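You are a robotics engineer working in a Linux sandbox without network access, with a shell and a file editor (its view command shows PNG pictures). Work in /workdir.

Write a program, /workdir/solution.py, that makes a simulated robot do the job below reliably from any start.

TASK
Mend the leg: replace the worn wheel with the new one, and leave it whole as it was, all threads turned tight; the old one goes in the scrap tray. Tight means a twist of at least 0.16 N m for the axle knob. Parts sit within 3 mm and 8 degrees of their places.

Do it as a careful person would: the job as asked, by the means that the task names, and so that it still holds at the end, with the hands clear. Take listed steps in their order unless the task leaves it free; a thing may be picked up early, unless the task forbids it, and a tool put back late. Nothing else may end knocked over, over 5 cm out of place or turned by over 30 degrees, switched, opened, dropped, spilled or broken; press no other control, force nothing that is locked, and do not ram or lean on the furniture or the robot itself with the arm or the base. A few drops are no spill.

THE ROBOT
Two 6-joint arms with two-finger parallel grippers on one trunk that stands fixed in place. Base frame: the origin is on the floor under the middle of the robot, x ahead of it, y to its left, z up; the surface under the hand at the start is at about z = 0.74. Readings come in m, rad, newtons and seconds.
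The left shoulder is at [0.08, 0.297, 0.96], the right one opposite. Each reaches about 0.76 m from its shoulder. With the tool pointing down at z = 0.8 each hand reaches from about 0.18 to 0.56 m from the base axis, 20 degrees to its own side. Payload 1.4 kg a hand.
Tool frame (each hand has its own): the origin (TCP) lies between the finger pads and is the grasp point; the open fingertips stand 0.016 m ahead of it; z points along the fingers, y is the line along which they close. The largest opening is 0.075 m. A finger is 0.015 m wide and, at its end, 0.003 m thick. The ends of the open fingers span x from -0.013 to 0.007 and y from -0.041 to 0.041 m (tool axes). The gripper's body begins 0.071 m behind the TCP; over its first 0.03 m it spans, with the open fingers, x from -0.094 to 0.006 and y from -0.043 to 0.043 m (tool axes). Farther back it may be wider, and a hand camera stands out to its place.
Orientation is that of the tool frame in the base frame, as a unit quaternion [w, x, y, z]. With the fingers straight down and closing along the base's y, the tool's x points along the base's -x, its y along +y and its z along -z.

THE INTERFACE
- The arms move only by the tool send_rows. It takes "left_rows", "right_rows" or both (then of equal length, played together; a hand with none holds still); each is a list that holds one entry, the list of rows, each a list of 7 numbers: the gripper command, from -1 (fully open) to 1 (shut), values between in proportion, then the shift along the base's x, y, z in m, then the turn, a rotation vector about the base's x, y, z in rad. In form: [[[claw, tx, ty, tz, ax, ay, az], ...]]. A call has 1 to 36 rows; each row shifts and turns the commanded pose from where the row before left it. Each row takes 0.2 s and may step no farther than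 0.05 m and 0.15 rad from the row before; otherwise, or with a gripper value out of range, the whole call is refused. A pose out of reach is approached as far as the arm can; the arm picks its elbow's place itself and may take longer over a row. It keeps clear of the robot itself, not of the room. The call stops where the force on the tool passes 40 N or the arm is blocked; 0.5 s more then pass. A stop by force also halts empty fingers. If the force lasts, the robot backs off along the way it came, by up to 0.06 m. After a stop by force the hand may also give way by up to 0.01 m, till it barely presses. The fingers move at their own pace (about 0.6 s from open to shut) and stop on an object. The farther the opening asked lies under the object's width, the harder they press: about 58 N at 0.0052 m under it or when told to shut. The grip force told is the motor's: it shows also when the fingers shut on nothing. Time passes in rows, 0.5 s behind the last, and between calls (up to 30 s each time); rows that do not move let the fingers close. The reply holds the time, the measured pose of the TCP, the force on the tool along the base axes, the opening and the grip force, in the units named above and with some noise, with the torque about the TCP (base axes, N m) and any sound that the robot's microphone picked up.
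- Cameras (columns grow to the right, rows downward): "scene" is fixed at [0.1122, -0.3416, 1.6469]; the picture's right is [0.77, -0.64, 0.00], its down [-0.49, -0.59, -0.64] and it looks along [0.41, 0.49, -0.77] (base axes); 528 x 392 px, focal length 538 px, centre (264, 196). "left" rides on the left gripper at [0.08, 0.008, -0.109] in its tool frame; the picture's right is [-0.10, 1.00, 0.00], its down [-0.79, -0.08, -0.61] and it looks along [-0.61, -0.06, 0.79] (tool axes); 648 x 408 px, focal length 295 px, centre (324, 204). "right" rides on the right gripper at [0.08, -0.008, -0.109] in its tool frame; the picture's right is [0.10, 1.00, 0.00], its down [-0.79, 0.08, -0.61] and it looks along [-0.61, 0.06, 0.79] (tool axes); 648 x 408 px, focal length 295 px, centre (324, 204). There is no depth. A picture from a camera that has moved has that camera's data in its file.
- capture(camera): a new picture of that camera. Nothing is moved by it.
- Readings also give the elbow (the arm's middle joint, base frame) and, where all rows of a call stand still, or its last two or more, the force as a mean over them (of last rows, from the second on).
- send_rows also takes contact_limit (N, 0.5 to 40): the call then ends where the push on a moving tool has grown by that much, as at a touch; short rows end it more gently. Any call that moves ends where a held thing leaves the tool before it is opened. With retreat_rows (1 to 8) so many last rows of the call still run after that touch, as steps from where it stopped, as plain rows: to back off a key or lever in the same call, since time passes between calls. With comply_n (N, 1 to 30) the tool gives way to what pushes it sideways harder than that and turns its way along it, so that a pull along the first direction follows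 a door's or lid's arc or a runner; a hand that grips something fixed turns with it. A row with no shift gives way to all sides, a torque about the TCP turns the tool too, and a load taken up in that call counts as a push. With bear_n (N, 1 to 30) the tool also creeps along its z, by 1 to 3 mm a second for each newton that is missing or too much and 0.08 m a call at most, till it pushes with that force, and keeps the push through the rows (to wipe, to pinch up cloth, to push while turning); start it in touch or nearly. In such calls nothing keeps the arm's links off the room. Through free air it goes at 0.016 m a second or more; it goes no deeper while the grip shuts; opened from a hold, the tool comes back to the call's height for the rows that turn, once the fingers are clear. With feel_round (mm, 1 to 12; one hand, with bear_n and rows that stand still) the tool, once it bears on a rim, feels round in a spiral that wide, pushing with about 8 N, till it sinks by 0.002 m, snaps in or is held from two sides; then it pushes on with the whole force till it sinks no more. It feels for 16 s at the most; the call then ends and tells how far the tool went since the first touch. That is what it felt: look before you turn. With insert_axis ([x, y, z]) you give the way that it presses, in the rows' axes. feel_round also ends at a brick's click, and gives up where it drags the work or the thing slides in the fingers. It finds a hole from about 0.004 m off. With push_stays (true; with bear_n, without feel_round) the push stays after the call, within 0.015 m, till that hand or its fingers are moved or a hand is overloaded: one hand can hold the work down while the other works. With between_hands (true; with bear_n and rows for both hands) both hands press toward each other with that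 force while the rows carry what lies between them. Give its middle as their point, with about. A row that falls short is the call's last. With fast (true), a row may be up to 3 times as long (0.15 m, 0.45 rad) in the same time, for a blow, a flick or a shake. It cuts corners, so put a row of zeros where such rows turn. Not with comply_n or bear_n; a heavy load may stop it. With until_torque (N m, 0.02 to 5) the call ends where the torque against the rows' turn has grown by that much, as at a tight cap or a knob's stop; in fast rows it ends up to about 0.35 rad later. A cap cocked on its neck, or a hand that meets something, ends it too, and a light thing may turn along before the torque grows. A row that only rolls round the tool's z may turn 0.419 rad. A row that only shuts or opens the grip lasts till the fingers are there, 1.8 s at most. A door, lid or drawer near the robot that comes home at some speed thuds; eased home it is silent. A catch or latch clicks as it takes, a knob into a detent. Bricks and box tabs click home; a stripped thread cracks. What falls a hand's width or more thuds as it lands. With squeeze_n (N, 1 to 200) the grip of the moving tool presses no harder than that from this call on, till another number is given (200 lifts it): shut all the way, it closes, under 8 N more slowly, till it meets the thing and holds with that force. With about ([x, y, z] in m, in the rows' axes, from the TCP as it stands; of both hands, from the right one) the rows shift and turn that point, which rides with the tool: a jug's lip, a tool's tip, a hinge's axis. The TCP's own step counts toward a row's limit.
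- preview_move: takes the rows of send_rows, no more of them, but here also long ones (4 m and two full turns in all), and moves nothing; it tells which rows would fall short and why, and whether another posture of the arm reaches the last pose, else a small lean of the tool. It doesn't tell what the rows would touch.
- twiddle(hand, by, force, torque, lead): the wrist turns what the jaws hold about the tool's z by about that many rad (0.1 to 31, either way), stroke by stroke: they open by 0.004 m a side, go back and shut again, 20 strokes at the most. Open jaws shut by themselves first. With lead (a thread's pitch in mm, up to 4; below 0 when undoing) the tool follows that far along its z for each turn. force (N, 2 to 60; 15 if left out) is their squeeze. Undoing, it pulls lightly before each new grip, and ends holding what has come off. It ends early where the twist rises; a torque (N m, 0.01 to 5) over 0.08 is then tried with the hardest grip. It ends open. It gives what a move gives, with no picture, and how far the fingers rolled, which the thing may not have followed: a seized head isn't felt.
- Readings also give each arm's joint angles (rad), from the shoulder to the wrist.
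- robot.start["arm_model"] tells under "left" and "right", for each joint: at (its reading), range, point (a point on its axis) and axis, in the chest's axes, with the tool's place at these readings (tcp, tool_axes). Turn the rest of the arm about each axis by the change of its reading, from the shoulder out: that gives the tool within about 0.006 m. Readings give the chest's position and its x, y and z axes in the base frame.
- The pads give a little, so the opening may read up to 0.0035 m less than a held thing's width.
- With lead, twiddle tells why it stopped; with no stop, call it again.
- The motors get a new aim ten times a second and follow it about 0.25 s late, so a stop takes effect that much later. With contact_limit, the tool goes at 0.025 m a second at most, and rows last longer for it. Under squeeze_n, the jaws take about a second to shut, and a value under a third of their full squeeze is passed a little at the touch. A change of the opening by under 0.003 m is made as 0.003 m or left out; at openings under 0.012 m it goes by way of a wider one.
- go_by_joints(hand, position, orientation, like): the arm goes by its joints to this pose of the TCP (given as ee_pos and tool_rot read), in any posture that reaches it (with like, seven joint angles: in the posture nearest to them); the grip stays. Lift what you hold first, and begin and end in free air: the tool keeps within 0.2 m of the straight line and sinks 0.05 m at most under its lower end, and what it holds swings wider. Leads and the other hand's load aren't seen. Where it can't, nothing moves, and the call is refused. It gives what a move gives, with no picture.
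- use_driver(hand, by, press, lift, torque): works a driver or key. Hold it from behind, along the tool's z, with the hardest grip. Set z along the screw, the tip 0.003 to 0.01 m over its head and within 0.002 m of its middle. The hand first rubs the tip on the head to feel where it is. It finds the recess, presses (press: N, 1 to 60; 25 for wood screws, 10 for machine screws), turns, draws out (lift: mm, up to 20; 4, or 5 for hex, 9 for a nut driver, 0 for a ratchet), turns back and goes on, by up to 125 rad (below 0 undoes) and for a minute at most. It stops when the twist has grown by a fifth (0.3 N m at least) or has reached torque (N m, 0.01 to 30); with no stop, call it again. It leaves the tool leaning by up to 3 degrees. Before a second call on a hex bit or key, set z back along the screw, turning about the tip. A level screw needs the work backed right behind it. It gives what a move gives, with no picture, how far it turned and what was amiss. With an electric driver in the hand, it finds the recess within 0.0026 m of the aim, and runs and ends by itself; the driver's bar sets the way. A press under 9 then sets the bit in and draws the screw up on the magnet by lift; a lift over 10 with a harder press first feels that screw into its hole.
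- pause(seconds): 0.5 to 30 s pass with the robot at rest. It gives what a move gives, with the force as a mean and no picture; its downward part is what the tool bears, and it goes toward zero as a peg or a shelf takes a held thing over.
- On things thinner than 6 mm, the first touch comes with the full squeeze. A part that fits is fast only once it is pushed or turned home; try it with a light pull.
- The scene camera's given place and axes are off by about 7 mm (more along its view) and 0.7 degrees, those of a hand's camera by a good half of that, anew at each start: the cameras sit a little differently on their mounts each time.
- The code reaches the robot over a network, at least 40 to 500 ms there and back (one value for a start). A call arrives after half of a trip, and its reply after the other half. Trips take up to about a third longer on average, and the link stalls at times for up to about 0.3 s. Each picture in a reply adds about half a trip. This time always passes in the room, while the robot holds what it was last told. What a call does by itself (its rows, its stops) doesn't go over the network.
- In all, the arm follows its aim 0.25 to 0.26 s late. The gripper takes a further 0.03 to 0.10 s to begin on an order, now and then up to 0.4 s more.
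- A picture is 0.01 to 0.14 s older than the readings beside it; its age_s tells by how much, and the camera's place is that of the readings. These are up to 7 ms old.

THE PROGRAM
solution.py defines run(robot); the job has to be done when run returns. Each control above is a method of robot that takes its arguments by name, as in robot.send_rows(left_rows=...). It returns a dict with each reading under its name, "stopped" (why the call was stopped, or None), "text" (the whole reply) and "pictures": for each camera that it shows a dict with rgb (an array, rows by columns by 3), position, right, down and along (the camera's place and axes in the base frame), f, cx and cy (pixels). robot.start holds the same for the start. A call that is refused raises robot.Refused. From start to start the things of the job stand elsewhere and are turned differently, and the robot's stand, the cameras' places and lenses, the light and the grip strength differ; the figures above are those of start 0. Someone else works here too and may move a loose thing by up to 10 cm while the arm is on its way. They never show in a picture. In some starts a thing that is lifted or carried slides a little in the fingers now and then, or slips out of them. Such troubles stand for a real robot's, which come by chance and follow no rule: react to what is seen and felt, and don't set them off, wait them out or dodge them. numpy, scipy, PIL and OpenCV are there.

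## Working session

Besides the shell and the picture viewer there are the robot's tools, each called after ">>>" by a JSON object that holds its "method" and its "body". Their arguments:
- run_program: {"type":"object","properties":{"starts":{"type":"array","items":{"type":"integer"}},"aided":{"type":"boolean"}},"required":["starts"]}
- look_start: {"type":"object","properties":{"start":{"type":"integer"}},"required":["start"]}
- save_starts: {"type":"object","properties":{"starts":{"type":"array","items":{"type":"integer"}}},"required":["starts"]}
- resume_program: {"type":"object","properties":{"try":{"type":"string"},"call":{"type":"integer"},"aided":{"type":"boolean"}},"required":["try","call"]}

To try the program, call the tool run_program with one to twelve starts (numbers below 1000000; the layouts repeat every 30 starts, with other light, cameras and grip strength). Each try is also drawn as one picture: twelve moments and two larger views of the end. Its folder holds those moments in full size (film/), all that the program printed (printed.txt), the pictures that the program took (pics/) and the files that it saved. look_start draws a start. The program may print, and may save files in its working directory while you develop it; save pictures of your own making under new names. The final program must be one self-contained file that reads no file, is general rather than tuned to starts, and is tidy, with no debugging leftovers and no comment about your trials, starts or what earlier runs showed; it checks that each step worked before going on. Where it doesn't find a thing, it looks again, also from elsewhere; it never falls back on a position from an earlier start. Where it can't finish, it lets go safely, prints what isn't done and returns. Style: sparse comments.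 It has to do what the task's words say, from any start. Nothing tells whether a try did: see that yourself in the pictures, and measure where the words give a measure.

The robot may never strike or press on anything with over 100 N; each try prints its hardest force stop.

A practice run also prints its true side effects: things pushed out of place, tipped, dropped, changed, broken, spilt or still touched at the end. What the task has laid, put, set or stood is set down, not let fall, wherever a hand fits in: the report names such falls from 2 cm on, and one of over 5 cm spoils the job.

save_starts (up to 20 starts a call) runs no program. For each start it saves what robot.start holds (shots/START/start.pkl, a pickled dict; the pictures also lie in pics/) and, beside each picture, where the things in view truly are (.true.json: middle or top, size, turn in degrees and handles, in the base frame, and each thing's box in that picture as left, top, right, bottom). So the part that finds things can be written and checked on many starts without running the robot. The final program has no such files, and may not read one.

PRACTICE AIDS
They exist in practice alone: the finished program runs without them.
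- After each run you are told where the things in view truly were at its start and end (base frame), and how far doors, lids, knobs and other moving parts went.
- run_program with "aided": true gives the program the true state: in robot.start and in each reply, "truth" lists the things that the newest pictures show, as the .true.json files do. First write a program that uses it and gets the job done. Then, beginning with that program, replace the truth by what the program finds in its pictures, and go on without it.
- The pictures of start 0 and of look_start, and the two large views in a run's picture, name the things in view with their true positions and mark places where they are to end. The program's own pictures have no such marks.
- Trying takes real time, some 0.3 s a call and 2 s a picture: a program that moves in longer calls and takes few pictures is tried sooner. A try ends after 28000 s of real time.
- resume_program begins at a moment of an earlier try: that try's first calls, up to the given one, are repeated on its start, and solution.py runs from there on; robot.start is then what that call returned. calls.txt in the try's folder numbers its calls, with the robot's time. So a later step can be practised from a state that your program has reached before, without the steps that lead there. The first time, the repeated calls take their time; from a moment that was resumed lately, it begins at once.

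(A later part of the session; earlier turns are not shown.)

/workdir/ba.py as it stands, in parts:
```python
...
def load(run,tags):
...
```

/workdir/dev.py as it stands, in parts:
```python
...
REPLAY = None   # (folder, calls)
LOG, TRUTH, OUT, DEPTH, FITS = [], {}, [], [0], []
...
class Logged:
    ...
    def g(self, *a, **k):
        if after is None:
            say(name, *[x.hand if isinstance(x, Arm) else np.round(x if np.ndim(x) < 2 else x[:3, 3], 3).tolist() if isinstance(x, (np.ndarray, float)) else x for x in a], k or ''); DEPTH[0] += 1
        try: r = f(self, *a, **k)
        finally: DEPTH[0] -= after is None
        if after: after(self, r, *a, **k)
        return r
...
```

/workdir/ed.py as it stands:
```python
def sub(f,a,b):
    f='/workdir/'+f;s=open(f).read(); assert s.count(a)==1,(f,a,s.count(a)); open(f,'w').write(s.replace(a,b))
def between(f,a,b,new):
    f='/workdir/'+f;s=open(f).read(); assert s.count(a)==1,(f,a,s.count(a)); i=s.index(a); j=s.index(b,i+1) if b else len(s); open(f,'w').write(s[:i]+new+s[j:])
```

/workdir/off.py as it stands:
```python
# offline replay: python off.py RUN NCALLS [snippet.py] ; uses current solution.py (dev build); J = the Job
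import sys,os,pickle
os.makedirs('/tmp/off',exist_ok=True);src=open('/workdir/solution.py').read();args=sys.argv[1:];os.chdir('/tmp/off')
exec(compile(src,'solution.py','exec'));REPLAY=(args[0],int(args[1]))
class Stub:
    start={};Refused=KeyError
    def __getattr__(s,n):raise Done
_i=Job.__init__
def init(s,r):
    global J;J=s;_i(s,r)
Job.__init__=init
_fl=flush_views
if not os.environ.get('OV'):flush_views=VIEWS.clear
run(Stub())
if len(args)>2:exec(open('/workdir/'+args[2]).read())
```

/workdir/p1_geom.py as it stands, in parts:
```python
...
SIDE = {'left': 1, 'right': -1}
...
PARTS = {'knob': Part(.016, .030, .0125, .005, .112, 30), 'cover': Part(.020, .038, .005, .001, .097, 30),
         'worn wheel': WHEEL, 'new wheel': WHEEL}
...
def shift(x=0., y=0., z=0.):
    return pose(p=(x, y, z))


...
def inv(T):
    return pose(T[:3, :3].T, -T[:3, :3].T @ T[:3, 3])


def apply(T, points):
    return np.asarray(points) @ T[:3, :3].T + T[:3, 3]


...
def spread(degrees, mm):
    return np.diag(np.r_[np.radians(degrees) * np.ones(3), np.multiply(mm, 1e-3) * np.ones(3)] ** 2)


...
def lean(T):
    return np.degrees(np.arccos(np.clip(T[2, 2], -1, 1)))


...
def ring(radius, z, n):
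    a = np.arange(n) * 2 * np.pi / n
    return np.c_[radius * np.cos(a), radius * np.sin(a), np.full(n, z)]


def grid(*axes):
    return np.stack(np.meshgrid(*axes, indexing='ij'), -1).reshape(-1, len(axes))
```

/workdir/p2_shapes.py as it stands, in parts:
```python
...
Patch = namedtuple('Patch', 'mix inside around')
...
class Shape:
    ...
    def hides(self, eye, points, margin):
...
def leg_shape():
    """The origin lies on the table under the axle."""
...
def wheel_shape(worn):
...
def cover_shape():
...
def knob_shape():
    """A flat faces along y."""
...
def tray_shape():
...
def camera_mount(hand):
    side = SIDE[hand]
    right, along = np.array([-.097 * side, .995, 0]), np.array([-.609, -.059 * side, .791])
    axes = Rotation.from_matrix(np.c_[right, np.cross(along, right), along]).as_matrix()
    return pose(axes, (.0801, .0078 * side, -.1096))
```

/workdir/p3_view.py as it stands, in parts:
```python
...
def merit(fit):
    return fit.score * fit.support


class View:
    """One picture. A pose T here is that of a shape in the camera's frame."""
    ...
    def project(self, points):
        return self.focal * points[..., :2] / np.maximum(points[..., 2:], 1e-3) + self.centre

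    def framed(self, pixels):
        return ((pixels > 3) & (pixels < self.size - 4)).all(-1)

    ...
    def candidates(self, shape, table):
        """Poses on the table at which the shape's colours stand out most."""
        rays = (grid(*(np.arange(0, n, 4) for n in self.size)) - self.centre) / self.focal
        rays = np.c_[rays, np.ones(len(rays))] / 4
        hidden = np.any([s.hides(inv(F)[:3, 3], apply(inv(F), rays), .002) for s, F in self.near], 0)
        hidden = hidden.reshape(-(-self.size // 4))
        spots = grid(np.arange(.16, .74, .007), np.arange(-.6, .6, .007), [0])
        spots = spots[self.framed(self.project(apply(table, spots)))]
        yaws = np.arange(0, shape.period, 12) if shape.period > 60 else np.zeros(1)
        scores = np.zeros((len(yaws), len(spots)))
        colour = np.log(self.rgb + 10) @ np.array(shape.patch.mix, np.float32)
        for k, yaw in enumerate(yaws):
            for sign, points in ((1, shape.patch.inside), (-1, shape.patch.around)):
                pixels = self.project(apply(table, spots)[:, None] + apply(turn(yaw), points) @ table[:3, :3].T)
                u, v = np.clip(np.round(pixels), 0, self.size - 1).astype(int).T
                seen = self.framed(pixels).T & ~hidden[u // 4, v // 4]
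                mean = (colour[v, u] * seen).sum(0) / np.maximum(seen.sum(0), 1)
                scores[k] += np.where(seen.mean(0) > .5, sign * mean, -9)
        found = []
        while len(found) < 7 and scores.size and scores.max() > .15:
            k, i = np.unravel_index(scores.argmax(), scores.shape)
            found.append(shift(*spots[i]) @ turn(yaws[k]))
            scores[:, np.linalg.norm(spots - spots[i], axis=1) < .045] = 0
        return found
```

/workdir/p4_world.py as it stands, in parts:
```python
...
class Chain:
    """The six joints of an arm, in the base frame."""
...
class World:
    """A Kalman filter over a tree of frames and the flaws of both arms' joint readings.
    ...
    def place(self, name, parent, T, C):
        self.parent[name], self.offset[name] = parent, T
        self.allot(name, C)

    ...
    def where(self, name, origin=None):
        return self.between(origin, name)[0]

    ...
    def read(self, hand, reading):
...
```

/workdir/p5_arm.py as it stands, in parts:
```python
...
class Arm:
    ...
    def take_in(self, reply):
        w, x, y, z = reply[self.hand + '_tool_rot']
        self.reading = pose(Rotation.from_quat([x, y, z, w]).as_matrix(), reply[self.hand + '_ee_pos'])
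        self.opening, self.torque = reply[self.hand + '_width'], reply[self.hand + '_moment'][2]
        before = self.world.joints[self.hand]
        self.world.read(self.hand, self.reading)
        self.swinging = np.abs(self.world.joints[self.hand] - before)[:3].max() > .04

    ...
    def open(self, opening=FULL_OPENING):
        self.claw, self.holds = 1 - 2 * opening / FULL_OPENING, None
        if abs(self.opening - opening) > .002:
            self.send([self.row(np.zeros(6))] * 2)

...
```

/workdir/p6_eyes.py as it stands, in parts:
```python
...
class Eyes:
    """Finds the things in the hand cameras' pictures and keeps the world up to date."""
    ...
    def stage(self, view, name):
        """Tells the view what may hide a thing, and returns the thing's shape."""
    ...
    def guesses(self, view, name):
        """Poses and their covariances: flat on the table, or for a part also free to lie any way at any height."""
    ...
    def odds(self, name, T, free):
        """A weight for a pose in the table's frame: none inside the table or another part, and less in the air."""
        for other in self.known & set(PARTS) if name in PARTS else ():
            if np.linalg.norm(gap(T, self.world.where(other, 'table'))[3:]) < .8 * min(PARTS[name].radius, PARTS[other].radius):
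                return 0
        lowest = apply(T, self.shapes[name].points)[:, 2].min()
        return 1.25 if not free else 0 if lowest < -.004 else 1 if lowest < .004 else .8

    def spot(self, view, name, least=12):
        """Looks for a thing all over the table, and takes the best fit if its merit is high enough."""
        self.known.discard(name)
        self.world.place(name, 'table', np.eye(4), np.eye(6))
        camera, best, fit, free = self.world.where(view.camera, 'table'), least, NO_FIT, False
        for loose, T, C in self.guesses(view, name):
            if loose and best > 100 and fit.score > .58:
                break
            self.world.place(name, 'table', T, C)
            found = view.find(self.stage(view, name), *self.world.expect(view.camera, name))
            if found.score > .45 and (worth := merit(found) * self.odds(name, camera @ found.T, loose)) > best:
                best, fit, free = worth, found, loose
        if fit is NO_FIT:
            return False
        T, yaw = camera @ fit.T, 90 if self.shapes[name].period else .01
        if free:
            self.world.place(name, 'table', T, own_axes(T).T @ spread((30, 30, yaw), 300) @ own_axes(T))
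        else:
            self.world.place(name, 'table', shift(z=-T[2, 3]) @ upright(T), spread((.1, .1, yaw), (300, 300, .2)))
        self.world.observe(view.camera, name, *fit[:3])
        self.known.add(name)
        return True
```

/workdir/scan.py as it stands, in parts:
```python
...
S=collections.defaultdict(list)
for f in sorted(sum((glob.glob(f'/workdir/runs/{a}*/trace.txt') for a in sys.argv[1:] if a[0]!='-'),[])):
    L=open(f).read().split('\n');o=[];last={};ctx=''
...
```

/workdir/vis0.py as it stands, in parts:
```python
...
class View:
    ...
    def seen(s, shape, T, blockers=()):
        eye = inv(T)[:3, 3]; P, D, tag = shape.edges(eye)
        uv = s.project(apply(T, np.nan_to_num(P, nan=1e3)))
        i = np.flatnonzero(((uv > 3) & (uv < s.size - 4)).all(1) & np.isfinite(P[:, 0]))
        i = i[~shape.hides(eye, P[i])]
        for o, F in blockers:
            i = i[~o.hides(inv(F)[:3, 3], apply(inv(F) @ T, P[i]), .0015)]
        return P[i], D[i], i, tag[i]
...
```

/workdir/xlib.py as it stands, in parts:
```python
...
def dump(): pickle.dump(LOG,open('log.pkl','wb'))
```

View /workdir/v/c.jpg

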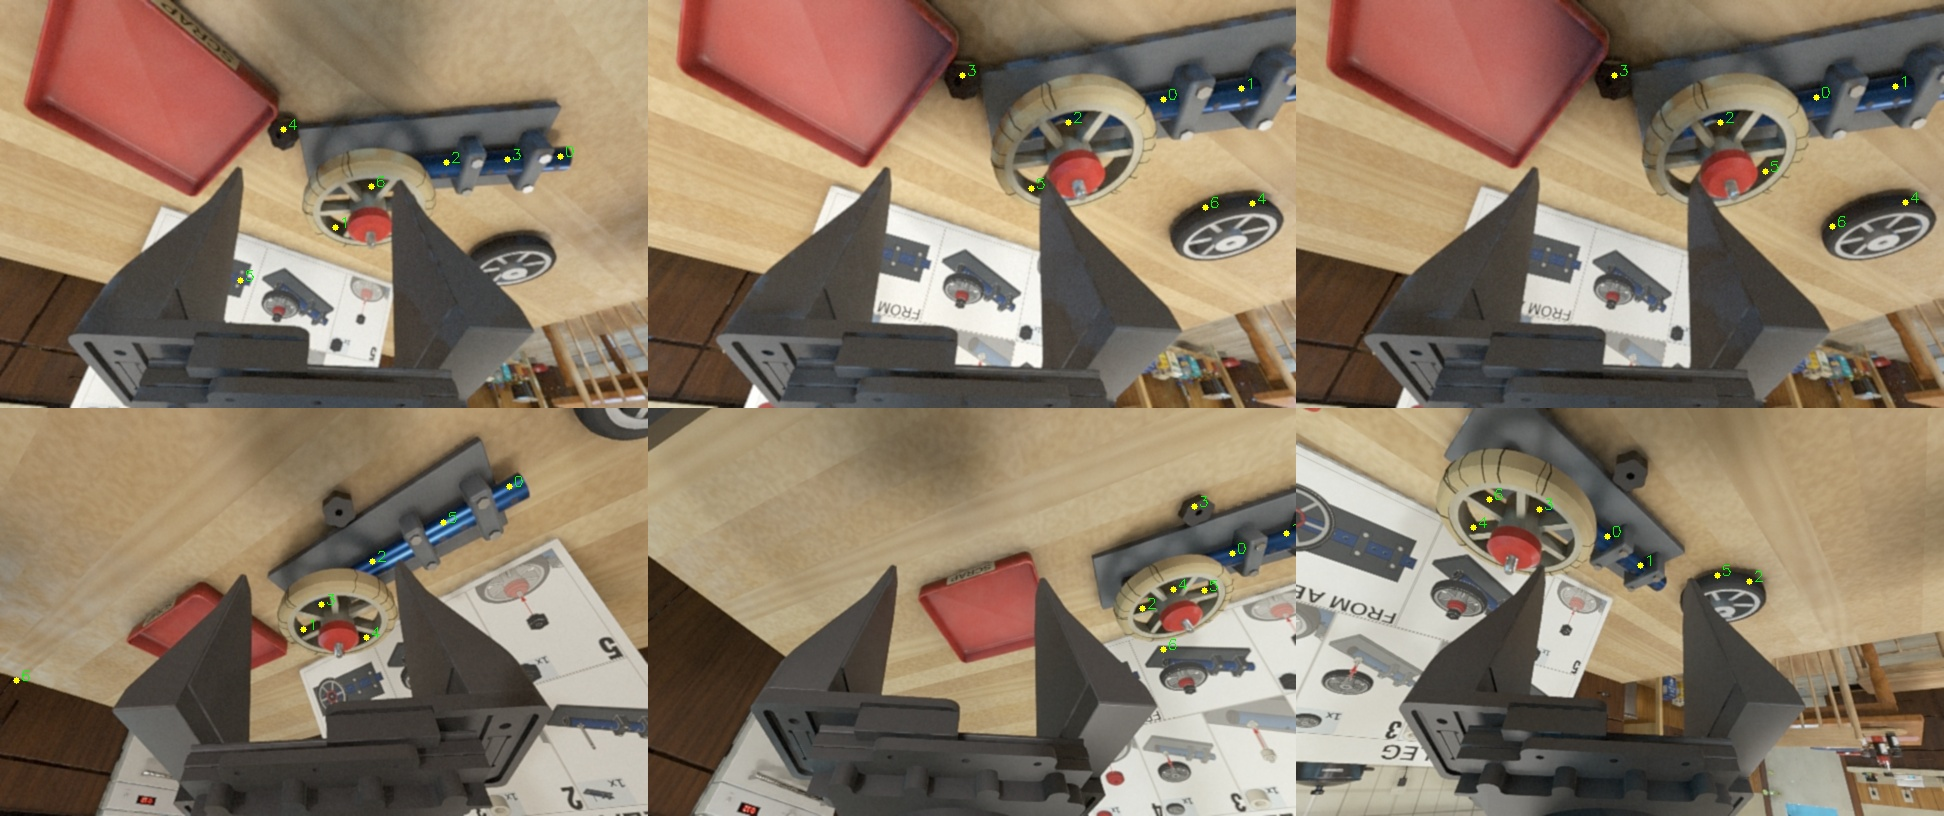

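```bash
cd /workdir && grep -H "FOUND" runs/02[89]_*/trace.txt | grep -E " (knob|cover) from" | sed 's/runs\///; s/\/trace.txt//; s/array//' | cut -c1-190; for r in runs/02[89]_*; do echo -n "$r first drop: "; grep -m1 FOUND $r/trace.txt | awk '{print $3}'; done
```

```text
028_start30:185  FOUND 179 cover from (([ 279.,   24.,  758.]), False) true [0.279, 0.022, 0.747] 0  est [ 281.   24.  740.] 0 table True
028_start31:342  FOUND 336 cover from (([453., -26., 898.]), False) true [0.456, -0.03, 0.844] 0  est [455. -25. 836.] 0 leg True
028_start31:452   FOUND 412 knob from (([421., -57., 933.]), True) true [0.437, -0.057, 0.833] 12  est [438. -50. 820.] 12 table True
028_start34:396   FOUND 387 knob from (([ 302., -178.,  936.]), True) true [0.457, 0.217, 0.749] 0  est [ 464.  211.  740.] 0 table True
028_start34:434   FOUND 428 knob from (([403., -55., 891.]), False) true [0.406, -0.054, 0.869] 0  est [406. -59. 859.] 0 leg True
028_start36:160  FOUND 149 knob from (([ 349., -109.,  915.]), False) true [0.347, -0.152, 0.749] 180  est [ 346. -152.  732.] 2 table True
028_start36:412  FOUND 377 cover from (([ 327., -224.,  939.]), True) true [0.392, -0.053, 0.844] 0 stale est [ 493. -334.  777.] 44 table True
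028_start36:426  FOUND 419 cover from None true [0.392, -0.053, 0.844] 0 stale est [ 478. -330.  743.] 179 table True
028_start36:466  FOUND 432 cover from None true [0.392, -0.053, 0.844] 0 stale est [ 389. -192.  753.] 116 table True
028_start36:507  FOUND 472 cover from None true [0.392, -0.053, 0.844] 0 stale est [ 392. -191.  749.] 117 table True
028_start36:550  FOUND 514 cover from None true [0.392, -0.053, 0.844] 0 stale est [ 394. -190.  744.] 117 table True
028_start36:594  FOUND 557 cover from None true [0.392, -0.053, 0.844] 0 stale est [ 493. -334.  777.] 43 table True
028_start36:609  FOUND 601 cover from None true [0.392, -0.053, 0.844] 0 stale est [ 477. -329.  743.] 180 table True
028_start36:622  FOUND 615 cover from None true [0.392, -0.053, 0.844] 0 stale est [ 477. -330.  743.] 180 table True
028_start37:320  FOUND 314 cover from (([ 391., -127.,  898.]), False) true [0.401, -0.125, 0.844] 0  est [ 394. -126.  838.] 0 leg True
028_start37:364  FOUND 357 cover from (([ 393., -127.,  862.]), False) true [0.401, -0.124, 0.844] 0  est [ 395. -126.  838.] 0 leg True
028_start37:433   FOUND 427 knob from (([279.,  -1., 825.]), False) true [0.285, -0.001, 0.749] 0  est [279.  -3. 741.] 0 table True
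028_start37:489   FOUND 451 knob from (([275.,  -1., 856.]), False) true [0.241, -0.039, 0.755] 90  est [227. -38. 763.] 91 table True
028_start37:529   FOUND 523 knob from None true [0.282, -0.01, 0.749] 0  est [276. -12. 741.] 0 table True
029_start30:150  FOUND 145 knob from (([ 317.,  142.,  771.]), False) true [0.317, 0.141, 0.749] 0  est [ 318.  141.  741.] 1 table True
029_start30:228  FOUND 202 cover from (([ 374.,   50.,  936.]), True) true [0.59, -0.032, 0.747] 180  est [593. -29. 753.] 179 table True
029_start30:253  FOUND 246 cover from (([570., -46., 885.]), False) true [0.573, -0.041, 0.865] 179 stale est [572. -38. 754.] 179 table True
029_start30:519  FOUND 508 cover from None true [0.3, 0.001, 0.747] 0 stale est [269. -45. 741.] 0 table True
029_start36:187  FOUND 144 knob from (([ 340., -140.,  938.]), True) true [0.41, -0.142, 0.753] 41  est [ 409.  200.  778.] 180 table False
029_start39:147  FOUND 141 knob from (([ 317., -321.,  808.]), False) true [0.319, -0.32, 0.749] 0  est [ 311. -323.  742.] 1 table True
029_start39:167  FOUND 152 knob from None true [0.316, -0.242, 0.749] 0  est [ 309. -243.  742.] 0 table True
029_start39:192  FOUND 186 knob from (([ 316., -307.,  937.]), True) true [0.331, -0.308, 0.927] 44 stale est [ 499. -374.  758.] 179 table True
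029_start39:274  FOUND 268 cover from (([ 307., -304.,  937.]), True) true [0.321, -0.306, 0.931] 49 stale est [ 322. -258.  756.] 179 table True
029_start39:325  FOUND 319 cover from (([ 338.,  233.,  945.]), True) true [0.364, 0.272, 0.747] 180  est [ 355.  273.  756.] 179 table True
029_start39:377  FOUND 366 cover from None true [0.364, 0.272, 0.747] 180  est [ 348.  276.  756.] 179 table True
029_start39:429  FOUND 418 cover from None true [0.364, 0.272, 0.747] 180  est [ 348.  277.  756.] 180 table True
029_start39:481  FOUND 470 cover from None true [0.364, 0.272, 0.747] 180  est [ 348.  277.  756.] 179 table True
029_start39:533  FOUND 522 cover from None true [0.364, 0.272, 0.747] 180  est [ 347.  277.  756.] 179 table True
029_start39:585  FOUND 574 cover from None true [0.364, 0.272, 0.747] 180  est [ 347.  277.  756.] 179 table True
029_start39:637  FOUND 626 cover from None true [0.364, 0.272, 0.747] 180  est [ 347.  277.  756.] 179 table True
029_start41:139  FOUND 132 knob from (([277., -44., 782.]), False) true [0.296, -0.041, 0.749] 0  est [293. -42. 742.] 1 table True
029_start41:204  FOUND 198 cover from (([ 359.,  280.,  931.]), True) true [0.449, 0.245, 0.747] 0  est [ 445.  252.  740.] 0 table True
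029_start41:232  FOUND 226 cover from (([ 357.,  278.,  929.]), True) true [0.522, 0.279, 0.747] 180  est [ 522.  286.  751.] 179 table True
029_start41:606   FOUND 559 knob from (([ 385.,  107.,  922.]), True) true [0.451, 0.107, 0.764] 180  est [ 591. -136.  777.] 180 table False
029_start42:290  FOUND 251 knob from (([ 415.,   77.,  936.]), True) true [0.446, 0.069, 0.749] 0  est [719. -55. 777.] 180 table False
029_start43:185  FOUND 180 cover from (([304., -22., 938.]), True) true [0.412, 0.076, 0.759] 90  est [ 419.   83.  759.] 90 table True
029_start44:189  FOUND 184 cover from (([280., -46., 862.]), False) true [0.296, -0.035, 0.747] 0  est [296. -34. 741.] 0 table True
029_start45:187  FOUND 181 cover from (([ 360.,   59.,  936.]), True) true [0.424, 0.126, 0.747] 180  est [ 423.  126.  756.] 179 table True
029_start45:216  FOUND 210 cover from (([ 410.,  130.,  937.]), True) true [0.441, 0.158, 0.756] 130  est [ 436.  159.  763.] 129 table True
runs/028_start30 first drop: 179
runs/028_start31 first drop: 207
runs/028_start34 first drop: 215
runs/028_start36 first drop: 149
runs/028_start37 first drop: 314
runs/028_start38 first drop: 218
runs/029_start30 first drop: 145
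runs/029_start36 first drop: 144
runs/029_start39 first drop: 141
runs/029_start41 first drop: 132
runs/029_start42 first drop: 251
runs/029_start43 first drop: 180
runs/029_start44 first drop: 184
runs/029_start45 first drop: 181
```

```bash
cd /workdir && cat > sd.py <<'EOF'
import copy
d=pickle.load(open(f'/workdir/runs/{REPLAY[0]}/log.pkl','rb'))['log']
spans=eval(args[3]);out=[]
for i in range(len(LOG),max(s[2] for s in spans)):
    n,k,r=d[i]
    if n=='send_rows':
        for h in SIDE:
            if h+'_rows' in k: J.arms[h].take_in(r)
    for name,a,b,p in spans:
        if n=='capture' and a<i+1<=b:
            h=k['camera'];v=View(r['pictures'][h]);J.world.read(h,v.place@inv(camera_mount(h)))
            out.append(dict(run=REPLAY[0],call=i+1,name=name,p=p,hand=h,pic=r['pictures'][h],world=copy.deepcopy(J.world.__dict__),known={x for x in J.eyes.known if J.world.parent[x] not in SIDE}-{name},op={x:J.arms[x].opening for x in SIDE}))
for o in out: o['world']['chain']={h:c.__dict__ for h,c in o['world']['chain'].items()}
pickle.dump(out,open(f'/workdir/v/case_{REPLAY[0]}.pkl','wb'));print(REPLAY,len(LOG),len(out))
EOF
(python off.py 028_start31 200 sd.py "[('knob',412,452,(438,-50,830))]"; python off.py 028_start34 200 sd.py "[('knob',387,396,(464,211,750))]"; python off.py 028_start36 140 sd.py "[('knob',149,160,(346,-152,750))]"; python off.py 028_start37 300 sd.py "[('knob',427,433,(279,-3,750)),('knob',451,489,(235,-38,755)),('knob',523,529,(276,-12,750))]";python off.py 029_start30 135 sd.py "[('knob',145,150,(318,141,750))]") 2>&1 | grep -v ^calls | tail -20 &
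(python off.py 029_start36 130 sd.py "[('knob',144,187,(407,-137,750))]"; python off.py 029_start39 130 sd.py "[('knob',141,147,(311,-323,750)),('knob',152,167,(309,-243,750)),('knob',186,192,(499,-374,750))]"; python off.py 029_start41 120 sd.py "[('knob',132,139,(293,-42,750)),('knob',559,606,(449,107,764))]"; python off.py 029_start42 240 sd.py "[('knob',251,290,(459,66,750))]") 2>&1 | grep -v ^calls | tail -20; wait
```

```text
('029_start36', 130) 130 11
('029_start39', 130) 130 6
('029_start41', 120) 120 13
('029_start42', 240) 240 10
('028_start31', 200) 200 11
('028_start34', 200) 200 2
('028_start36', 140) 140 3
('028_start37', 300) 300 12
('029_start30', 135) 135 1
```

```bash
cd /workdir && cat > cases.py <<'EOF'
import glob,pickle,copy,sys,types
src=''.join(open(f'/workdir/{f}').read() for f in 'p1_geom.py p2_shapes.py p3_view.py p4_world.py p5_arm.py p6_eyes.py p7_job.py'.split())
exec(compile(src,'sol','exec'))
np.set_printoptions(suppress=True, linewidth=220, precision=1, sign=' ')
SH={'leg': leg_shape(), 'tray': tray_shape(), 'knob': knob_shape(), 'cover': cover_shape(),'worn wheel': wheel_shape(True), 'new wheel': wheel_shape(False)}
def load():
    for f in sorted(glob.glob('/workdir/v/case_*.pkl')):
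        for o in pickle.load(open(f,'rb')):
            W=World.__new__(World);W.__dict__=o['world']
            for h,c in list(W.chain.items()): C=Chain.__new__(Chain);C.__dict__=c;W.chain[h]=C
            E=Eyes.__new__(Eyes);E.world,E.known,E.shapes=W,o['known'],SH
            E.arms={h:types.SimpleNamespace(opening=o['op'][h]) for h in SIDE}
            v=View(o['pic']);v.hand,v.camera=o['hand'],o['hand']+' camera'
            p=np.array(o['p'])/1e3;cam=W.where(v.camera);px=v.project(apply(inv(cam),p))
            W.place(o['name'],'table',np.eye(4),np.eye(6));E.stage(v,o['name']);eye=cam[:3,3]
            hid=any(s.hides(apply(inv(cam@F),eye),apply(inv(cam@F),[p]),0)[0] for s,F in v.near)
            yield o,E,v,p,px,bool(v.framed(px)) and not hid and apply(inv(cam),p)[2]>0
EOF
cat > t2.py <<'EOF'
exec(open('cases.py').read())
opts={'old':((-1,0,0),.009,.033),'mean':((-.33,-.33,-.33),.009,.033),'rb':((-.5,0,-.5),.009,.033),'gb':((0,-.5,-.5),.009,.033),'m26':((-.33,-.33,-.33),.009,.026),'m24':((-.33,-.33,-.33),.011,.024),'gb26':((0,-.5,-.5),.01,.026),'b26':((0,0,-1),.01,.026),'rb26':((-.3,0,-.7),.011,.026)}
print(list(opts))
for o,E,v,p,px,vis in load():
    if not vis: continue
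    tb=E.world.where('table',v.camera);r=[]
    for k,(mix,a,b) in opts.items():
        sh=copy.copy(SH['knob']);sh.patch=Patch(mix,ring(a,.013,10),ring(b,.01,14))
        sp=v.candidates(sh,tb);dist=np.linalg.norm(apply(inv(E.world.where(v.camera)),p))
        hit=[j for j,T in enumerate(sp) if np.linalg.norm(v.project(apply(tb@T,[(0,0,.011)]))[0]-px)<.022*295/dist]
        r.append(str(hit[0]) if hit else '-')
    print(o['run'],o['call'],'%.2f'%dist,' '.join(r))
EOF
python t2.py
```

```text
['old', 'mean', 'rb', 'gb', 'm26', 'm24', 'gb26', 'b26', 'rb26']
028_start31 417 0.43 - - - - - 5 - - -
028_start31 418 0.49 4 - - - 6 - - - -
028_start31 422 0.34 3 - - - - - - - -
028_start31 426 0.37 3 6 3 - - - - - -
028_start31 438 0.27 2 - - - - - - - -
028_start31 445 0.43 - - - - - 4 - - 5
028_start31 447 0.49 6 - - - - 5 - - 6
028_start31 451 0.34 5 - - - - - - - -
028_start34 393 0.65 0 0 0 0 0 5 0 0 3
028_start34 395 0.45 1 0 0 1 3 1 4 6 0
028_start36 155 0.40 - - - - - 5 - - -
028_start36 156 0.57 0 0 0 0 0 0 0 0 0
028_start36 159 0.35 2 3 2 6 4 6 6 - 6
028_start37 433 0.46 0 0 0 1 1 0 2 4 0
028_start37 459 0.47 1 0 0 0 0 1 0 0 0
028_start37 471 0.51 1 0 0 0 1 1 2 2 1
028_start37 475 0.56 1 0 0 0 0 0 0 0 0
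028_start37 488 0.47 1 0 0 0 0 1 0 2 0
028_start37 529 0.45 0 0 0 2 1 0 2 3 0
029_start30 150 0.29 6 5 - - 6 - - - -
029_start36 151 0.32 4 1 1 3 3 2 3 3 2
029_start36 154 0.43 1 0 1 2 2 1 2 4 0
029_start36 155 0.58 - - - - - - - - -
029_start36 158 0.38 2 2 2 3 1 1 1 2 1
029_start36 162 0.29 3 2 2 2 3 2 3 3 1
029_start36 166 0.45 - - - - - - - - -
029_start36 170 0.45 2 5 2 6 5 0 - - 4
029_start36 178 0.34 0 0 0 1 1 0 2 2 1
029_start36 182 0.28 3 3 3 4 4 1 4 3 1
029_start39 147 0.28 1 0 0 1 2 4 4 5 5
029_start39 157 0.37 - - - - - - - - -
029_start39 162 0.36 5 6 - - 6 3 - - 3
029_start39 166 0.29 4 6 5 5 5 - 6 5 -
029_start39 192 0.40 0 2 1 5 2 3 4 5 1
029_start41 139 0.29 3 3 3 6 3 3 3 5 3
029_start41 565 0.41 4 3 3 2 5 - 4 5 5
029_start41 569 0.30 - - - - 6 4 - - 3
029_start41 572 0.45 - - - - - - - - -
029_start41 574 0.58 2 4 3 - - - - - -
029_start41 577 0.39 - - - - - - - - -
029_start41 581 0.46 - - - - - - - - -
029_start41 589 0.46 6 3 3 2 5 6 3 2 2
029_start41 593 0.29 - - - - - - - - -
029_start41 601 0.33 - 0 0 1 - - - - -
029_start42 258 0.31 - - - - - - - - -
029_start42 261 0.49 - - - - 5 - - - -
029_start42 262 0.56 5 4 4 3 5 3 5 3 3
029_start42 265 0.41 - - - - 6 5 5 6 -
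029_start42 269 0.45 3 2 2 1 5 1 3 4 2
029_start42 273 0.30 - - - - 6 1 4 4 4
029_start42 277 0.51 4 1 1 1 3 6 3 4 3
029_start42 285 0.36 - - - - - - - - -
```

```bash
cd /workdir && cat > t2.py <<'EOF'
exec(open('cases.py').read())
def cands(self, shape, table, tau, beta, step=.007, N=12):
        rays = (grid(*(np.arange(0, n, 4) for n in self.size)) - self.centre) / self.focal
        rays = np.c_[rays, np.ones(len(rays))] / 4
        hidden = np.any([s.hides(inv(F)[:3, 3], apply(inv(F), rays), .002) for s, F in self.near], 0)
        hidden = hidden.reshape(-(-self.size // 4))
        spots = grid(np.arange(.16, .74, step), np.arange(-.6, .6, step), [0])
        spots = spots[self.framed(self.project(apply(table, spots)))]
        colour = np.log(self.rgb + 10) @ np.array(shape.patch.mix, np.float32)
        def sample(points):
            pixels = self.project(apply(table, spots)[:, None] + points @ table[:3, :3].T)
            u, v = np.clip(np.round(pixels), 0, self.size - 1).astype(int).T
            return np.ma.array(colour[v, u], mask=~self.framed(pixels).T | hidden[u // 4, v // 4])
        a,b=sample(shape.patch.inside),sample(shape.patch.around)
        sc=np.tanh((a.mean(0)-beta*a.std(0)-b)/tau).mean(0).filled(-9)
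        sc[(a.mask.mean(0)>=.5)|(b.mask.mean(0)>=.5)]=-9
        found = []
        while len(found) < N and sc.max() > .15:
            i = sc.argmax()
            found.append(shift(*spots[i]))
            sc[np.linalg.norm(spots - spots[i], axis=1) < .045] = 0
        return found
M=(-.33,-.33,-.33);R=(-1,0,0)
opts=[(R,.009,.033,.3,0,.007),(M,.009,.033,.3,0,.007),(M,.009,.026,.3,0,.007),(M,.009,.026,.3,1,.007),(M,.009,.026,.3,2,.007),(M,.009,.026,.5,2,.007),(M,.009,.024,.3,2,.004),(M,.009,.028,.3,3,.004),(R,.009,.026,.3,2,.004),(M,.011,.024,.2,2,.004)]
all_=[]
for o,E,v,p,px,vis in load():
    if not vis: continue
    tb=E.world.where('table',v.camera);r=[]
    for (mix,a,b,tau,beta,step) in opts:
        sh=copy.copy(SH['knob']);sh.patch=Patch(mix,ring(a,.013,10),ring(b,.01,14))
        sp=cands(v,sh,tb,tau,beta,step);dist=np.linalg.norm(apply(inv(E.world.where(v.camera)),p))
        hit=[j for j,T in enumerate(sp) if np.linalg.norm(v.project(apply(tb@T,[(0,0,.011)]))[0]-px)<.022*295/dist]
        r.append(hit[0] if hit else 99)
    all_.append(r)
    print(o['run'][4:],o['call'],'%.2f'%dist,' '.join('%2d'%x if x<99 else ' -' for x in r))
A=np.array(all_);print((A<1).sum(0),(A<3).sum(0),(A<7).sum(0))
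EOF
python t2.py
```

```text
start31 417 0.43 11  -  9  - 11 10 10  - 11  4
start31 418 0.49  2  3  5  1  1  1  3  1  1  1
start31 422 0.34  -  -  -  -  -  -  -  -  -  -
start31 426 0.37  4  3  7  8  -  -  2  2  0  5
start31 438 0.27  1  3  8  -  -  -  - 11  -  -
start31 445 0.43 10  -  -  9  5  6  -  9  -  4
start31 447 0.49  4  3  3  1  0  2  2  1  1  1
start31 451 0.34  -  -  -  -  -  -  -  -  -  -
start34 393 0.65  0  0  0  0  0  0  4  1  1  4
start34 395 0.45  0  0  0  1  1  2  2  0  0  0
start36 155 0.40  2  1  3  7  5  7  7  8  3  1
start36 156 0.57  0  0  0  0  1  1  3  0  0  1
start36 159 0.35  1  1  1  1  3  5  1  3  0  1
start37 433 0.46  0  0  0  0  0  0  0  0  0  0
start37 459 0.47  0  0  0  0  0  0  0  0  0  0
start37 471 0.51  0  0  0  1  1  1  2  2  2  1
start37 475 0.56  0  0  0  0  0  0  0  0  1  0
start37 488 0.47  0  0  0  0  0  0  0  0  0  0
start37 529 0.45  0  0  0  0  0  0  0  0  0  0
start30 150 0.29  2  2  2  8  9 11  -  6  6 10
start36 151 0.32  2  3  3  2  1  2  3  3  0  1
start36 154 0.43  0  2  5  5  6  5  4  1  1  2
start36 155 0.58  7  8  -  -  4  5  0  -  6  0
start36 158 0.38  0  1  1  1  0  1  0  0  0  0
start36 162 0.29  3  1  2  1  1  1  0  0  0  0
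start36 166 0.45  -  -  -  -  -  -  -  -  -  -
start36 170 0.45  0  3  6 10  7  6  2  -  0  3
start36 178 0.34  0  0  1  1  1  1  1  0  0  1
start36 182 0.28  3  2  2  1  1  1  1  1  0  1
start39 147 0.28  0  0  1  1  1  1  1  1  2  0
start39 157 0.37  0  0  3  4  3  6  4  2  2  0
start39 162 0.36  3  1  2  3  1  3  2  1  1  1
start39 166 0.29  2  0  2  3  4  4  5  7  3  3
start39 192 0.40  0  1  2  1  1  1  1  1  0  0
start41 139 0.29  1  0  1  1  0  1  1  1  1  1
start41 565 0.41  -  8  -  -  -  - 11  -  -  -
start41 569 0.30 10  9  5  -  -  -  -  -  7  -
start41 572 0.45  -  -  -  -  -  -  -  -  -  -
start41 574 0.58  5  6 10  4  4  4  9  4  5  3
start41 577 0.39  -  -  -  -  -  -  -  -  -  -
start41 581 0.46  -  -  -  -  -  -  -  -  -  -
start41 589 0.46  -  6  4  4  4  4  3  9  -  7
start41 593 0.29  -  -  -  -  -  -  -  -  -  -
start41 601 0.33  3  2  -  1  0  0  -  -  -  -
start42 258 0.31 10  8  5  7  -  -  -  7  7  -
start42 261 0.49  8  6  7  8  -  -  -  9  4  -
start42 262 0.56  4  3  9  8  -  - 11  8  9  9
start42 265 0.41  -  -  6 10  -  -  - 11 10  -
start42 269 0.45  7  6  8  8  3  5  6  3  8  7
start42 273 0.30  4  5  7  6  7  7  -  9  9  7
start42 277 0.51  2  1  1  4  -  -  -  -  5  2
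start42 285 0.36  -  -  -  -  -  -  -  -  -  -
[ 16  14   9   7  10   7   8  10  15  12] [ 25  25  21  21  21  20  20  22  25  25] [ 34  37  32  29  31  31  29  27  32  32]
```

```bash
cd /workdir && python - <<'EOF'
s=open('t2.py').read()
s=s.replace("        found = []","""        eye=inv(table)[:3,3]
        cov=np.any([s.hides(apply(inv(F),eye),apply(inv(F),spots+(0,0,.011)),0) for s,F in self.far],0)
        sc-=pen*cov
        found = []""").replace("step=.007, N=12","step, pen, N=12").replace("(mix,a,b,tau,beta,step)","(mix,a,b,tau,beta,step,pen)").replace("tau,beta,step)","tau,beta,step,pen)")
i=s.index('opts=[');j=s.index('\n',i)
s=s[:i]+"opts=[(R,.009,.033,.3,0,.007,.3),(M,.009,.033,.3,0,.007,.3),(R,.009,.033,.3,1,.007,.3),(R,.009,.028,.3,1,.007,.3),(R,.009,.033,9,0,.007,.06),(R,.009,.033,.6,0,.007,.3),(R,.009,.033,.6,1,.007,.3),(R,.009,.026,.3,2,.004,.3),(R,.009,.033,.3,0,.007,.6)]"+s[j:]
s=s.replace("sc.max() > .15","sc.max() > .01")
open('t2.py','w').write(s)
EOF
python t2.py | awk '{printf "%s%s", $0, (NR%2?"   | ":"\n")}'
```

```text
start31 417 0.43  9  - 11  8  9  -  8  6  9   | start31 418 0.49  2  3  7  4  5  2  6  2  2
start31 422 0.34 10  -  8  -  1  4  6  - 10   | start31 426 0.37  1  0  1  0  1  1  1  0  1
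start31 438 0.27  -  -  -  - 11 10  -  -  -   | start31 445 0.43  7  9  9 10 10 11 10  6  7
start31 447 0.49  1  0  4  4  3  1  5  1  1   | start31 451 0.34  -  -  -  -  3  5 10  -  -
start34 393 0.65  0  0  0  0  0  0  0  0  0   | start34 395 0.45  0  0  0  0  0  0  0  0  0
start36 155 0.40  1  1  1  1  2  1  1  1  1   | start36 156 0.57  0  0  0  0  0  0  0  0  0
start36 159 0.35  0  0  0  0  1  0  0  0  0   | start37 433 0.46  0  0  0  0  0  0  0  0  0
start37 459 0.47  0  0  0  0  0  0  0  0  0   | start37 471 0.51  0  0  0  0  0  0  0  0  0
start37 475 0.56  0  0  0  0  0  0  0  0  0   | start37 488 0.47  0  0  0  0  0  0  0  0  0
start37 529 0.45  0  0  0  0  0  0  0  0  0   | start30 150 0.29  1  1  1  1  2  1  2  2  1
start36 151 0.32  0  0  0  0  0  0  0  0  0   | start36 154 0.43  0  1  0  0  0  0  0  1  0
start36 155 0.58  -  -  - 10  -  -  - 11  -   | start36 158 0.38  0  0  0  0  0  0  0  0  0
start36 162 0.29  0  0  0  0  0  0  0  0  0   | start36 166 0.45  -  -  -  -  -  -  -  -  -
start36 170 0.45  0  2  0  0  0  0  0  0  0   | start36 178 0.34  0  0  0  0  0  0  0  0  0
start36 182 0.28  0  0  0  0  0  0  0  0  0   | start39 147 0.28  0  0  0  0  0  0  0  0  0
start39 157 0.37  0  0  0  0  1  0  0  0  0   | start39 162 0.36  0  0  0  0  0  0  0  0  0
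start39 166 0.29  0  0  0  0  1  0  0  0  0   | start39 192 0.40  0  0  0  0  0  0  0  0  0
start41 139 0.29  1  0  0  1  2  1  1  1  1   | start41 565 0.41  -  -  -  -  -  -  -  -  -
start41 569 0.30  -  -  -  -  -  -  - 11  -   | start41 572 0.45  -  -  -  -  -  -  -  -  -
start41 574 0.58  -  -  7 10  -  -  6  8  -   | start41 577 0.39  -  -  -  -  -  -  -  -  -
start41 581 0.46  -  -  -  -  -  -  -  -  -   | start41 589 0.46  -  -  -  -  -  -  -  -  -
start41 593 0.29  -  -  -  -  -  -  -  -  -   | start41 601 0.33  9  6  -  8  -  6  -  -  -
start42 258 0.31  3  3  2  5  2  1  1  4  3   | start42 261 0.49  1  1  0  2  2  1  3  2  1
start42 262 0.56  0  0  0  5  0  0  0  4  0   | start42 265 0.41  -  9  9  4  3  5  7  6 10
start42 269 0.45  2  2  4  3  0  0  2  3  2   | start42 273 0.30  1  1  0  0  0  0  0  3  1
start42 277 0.51  0  0  0  0  1  0  0  3  0   | start42 285 0.36  -  -  -  -  -  -  - 10  -
[ 24  25  27  25  22  26  25  22  24] [ 33  32  31  29  33  34  31  29  33] [ 34  35  33  35  37  38  36  37  34]   | 
```

```bash
cd /workdir && python - <<'EOF'
from ed import *
sub('p3_view.py','''                scores[k] += np.where(seen.mean(0) > .5, sign * mean, -9)
''','''                scores[k] += np.where(seen.mean(0) > .5, sign * mean, -9)
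        eye, middles = inv(table)[:3, 3], spots + shape.patch.inside.mean(0) * (0, 0, 1)
        scores[:, np.any([s.hides(apply(inv(F), eye), apply(inv(F), middles), 0) for s, F in self.far], 0)] *= .4
''')
sub('p3_view.py','''        """Poses on the table at which the shape's colours stand out most."""''','''        """Poses on the table at which the shape's colours stand out most, with less weight on known things."""''')
sub('p6_eyes.py','''        self.known.discard(name)
        self.world.place(name, 'table', np.eye(4), np.eye(6))
        camera,''','''        last = [(True, self.world.where(name, 'table'), spread(13, 10))] if name in self.known & set(PARTS) else []
        self.known.discard(name)
        self.world.place(name, 'table', np.eye(4), np.eye(6))
        camera,''')
sub('p6_eyes.py','for loose, T, C in self.guesses(view, name):','for loose, T, C in [*self.guesses(view, name), *last]:')
EOF
cat > t3.py <<'EOF'
exec(open('cases.py').read())
import time
part=int(sys.argv[1])
for n,(o,E,v,p,px,vis) in enumerate(load()):
    if n%2!=part: continue
    F=[];_f=View.find
    def find(s,*a): r=_f(s,*a);F.append(r);return r
    View.find=find;t0=time.time();ok=E.spot(v,o['name']);View.find=_f
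    E.known.discard(o['name']);C=E.world.where(v.camera,'table');dist=np.linalg.norm(apply(inv(E.world.where(v.camera)),p))
    G=[(merit(f)*E.odds(o['name'],C@f.T,True),f.score,lean(C@f.T),np.linalg.norm(apply(C@f.T,(0,0,.011))+(0,0,.74)-p)<.035) for f in F if f.T is not None and f.score>.45]
    t=max([g for g in G if g[3]],default=(0,0,0));w=max([g for g in G if not g[3]],default=(0,0,0))
    print(o['run'][2:],o['call'],'vis' if vis else '   ','%.2f true %2.0f (%.2f l%3.0f) false %2.0f %2.0fs'%(dist,*t[:3],w[0],time.time()-t0))
EOF
(OMP_NUM_THREADS=1 python t3.py 0 > v/a.txt & OMP_NUM_THREADS=1 python t3.py 1 > v/b.txt; wait); sort v/a.txt v/b.txt | awk '{printf "%s%s", $0, (NR%2?"   | ":"\n")}'
```

```text
8_start31 417 vis 0.43 true  0 (0.00 l  0) false 10  8s   | 8_start31 418 vis 0.49 true  0 (0.00 l  0) false 11 11s
8_start31 422 vis 0.34 true 26 (0.62 l 12) false 17 13s   | 8_start31 426 vis 0.37 true  0 (0.00 l  0) false  0 13s
8_start31 430     0.47 true  0 (0.00 l  0) false  5  7s   | 8_start31 434     0.55 true  0 (0.00 l  0) false  0  7s
8_start31 438 vis 0.27 true  0 (0.00 l  0) false 17 13s   | 8_start31 442     0.30 true  0 (0.00 l  0) false 18 12s
8_start31 445 vis 0.43 true  0 (0.00 l  0) false  9  7s   | 8_start31 447 vis 0.49 true  0 (0.00 l  0) false 11 13s
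8_start31 451 vis 0.34 true 24 (0.61 l 12) false 19 11s   | 8_start34 393 vis 0.65 true  8 (0.49 l 54) false 15  7s
8_start34 395 vis 0.45 true 21 (0.70 l  8) false 10  7s   | 8_start36 155 vis 0.40 true 43 (0.73 l176) false 15  6s
8_start36 156 vis 0.57 true 14 (0.52 l174) false  0  6s   | 8_start36 159 vis 0.35 true 37 (0.66 l177) false  0  6s
8_start37 433 vis 0.46 true 45 (0.76 l  0) false  6  7s   | 8_start37 457     0.42 true 15 (0.71 l 88) false 11  6s
8_start37 459 vis 0.47 true 21 (0.58 l 90) false 11  8s   | 8_start37 463     0.34 true  0 (0.00 l  0) false  0  6s
8_start37 467     0.35 true  0 (0.00 l  0) false 15  7s   | 8_start37 471 vis 0.51 true 14 (0.53 l 86) false  9 10s
8_start37 475 vis 0.56 true 20 (0.60 l 91) false  8  7s   | 8_start37 479     0.34 true  0 (0.00 l  0) false 10  7s
8_start37 483     0.36 true  0 (0.00 l  0) false 10  7s   | 8_start37 486     0.43 true  0 (0.00 l  0) false 11  7s
8_start37 488 vis 0.47 true 26 (0.73 l 91) false 11  9s   | 8_start37 529 vis 0.45 true 41 (0.71 l  1) false  0  8s
9_start30 150 vis 0.29 true 49 (0.80 l  1) false 11  9s   | 9_start36 151 vis 0.32 true 20 (0.53 l 42) false 10  8s
9_start36 154 vis 0.43 true 12 (0.50 l 42) false 14  7s   | 9_start36 155 vis 0.58 true  0 (0.00 l  0) false  7  7s
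9_start36 158 vis 0.38 true 18 (0.54 l 43) false 13  8s   | 9_start36 162 vis 0.29 true 28 (0.56 l 41) false  9  9s
9_start36 166 vis 0.45 true  0 (0.00 l  0) false 10  7s   | 9_start36 170 vis 0.45 true  5 (0.45 l 47) false 10  6s
9_start36 174     0.66 true  0 (0.00 l  0) false  0  6s   | 9_start36 178 vis 0.34 true 27 (0.60 l 41) false  7 11s
9_start36 182 vis 0.28 true 25 (0.54 l 41) false 13  8s   | 9_start36 186     0.40 true  0 (0.00 l  0) false  6  8s
9_start39 147 vis 0.28 true 43 (0.72 l  1) false 10  9s   | 9_start39 157 vis 0.37 true 19 (0.75 l  4) false 12  7s
9_start39 159     0.64 true  0 (0.00 l  0) false  8  7s   | 9_start39 162 vis 0.36 true 45 (0.85 l  1) false  0  8s
9_start39 166 vis 0.29 true 48 (0.75 l  3) false  9  9s   | 9_start39 192 vis 0.40 true 42 (0.78 l179) false 11  8s
9_start41 139 vis 0.29 true 44 (0.74 l  1) false 13  9s   | 9_start41 565 vis 0.41 true  0 (0.00 l  0) false  7  7s
9_start41 569 vis 0.30 true  0 (0.00 l  0) false  4  6s   | 9_start41 572 vis 0.45 true  0 (0.00 l  0) false  9  7s
9_start41 574 vis 0.58 true  0 (0.00 l  0) false 19  8s   | 9_start41 577 vis 0.39 true  0 (0.00 l  0) false 10  8s
9_start41 581 vis 0.46 true  0 (0.00 l  0) false 13  7s   | 9_start41 585     0.67 true  0 (0.00 l  0) false 20  8s
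9_start41 589 vis 0.46 true  0 (0.00 l  0) false  6  7s   | 9_start41 593 vis 0.29 true  0 (0.00 l  0) false  9  7s
9_start41 597     0.64 true  0 (0.00 l  0) false  7  6s   | 9_start41 601 vis 0.33 true  0 (0.00 l  0) false  9  7s
9_start41 605     0.40 true  0 (0.00 l  0) false  0  7s   | 9_start42 258 vis 0.31 true 45 (0.82 l  1) false  0  8s
9_start42 261 vis 0.49 true 15 (0.58 l  4) false 11  7s   | 9_start42 262 vis 0.56 true 10 (0.50 l  3) false 12  8s
9_start42 265 vis 0.41 true 30 (0.74 l  1) false 10  9s   | 9_start42 269 vis 0.45 true 45 (0.79 l  1) false 10 11s
9_start42 273 vis 0.30 true 54 (0.82 l  1) false  9  8s   | 9_start42 277 vis 0.51 true 10 (0.55 l  4) false 10  7s
9_start42 281     0.61 true  0 (0.00 l  0) false  9  7s   | 9_start42 285 vis 0.36 true 41 (0.83 l  2) false  9  8s
9_start42 289     0.39 true  0 (0.00 l  0) false  9  7s   | 
```

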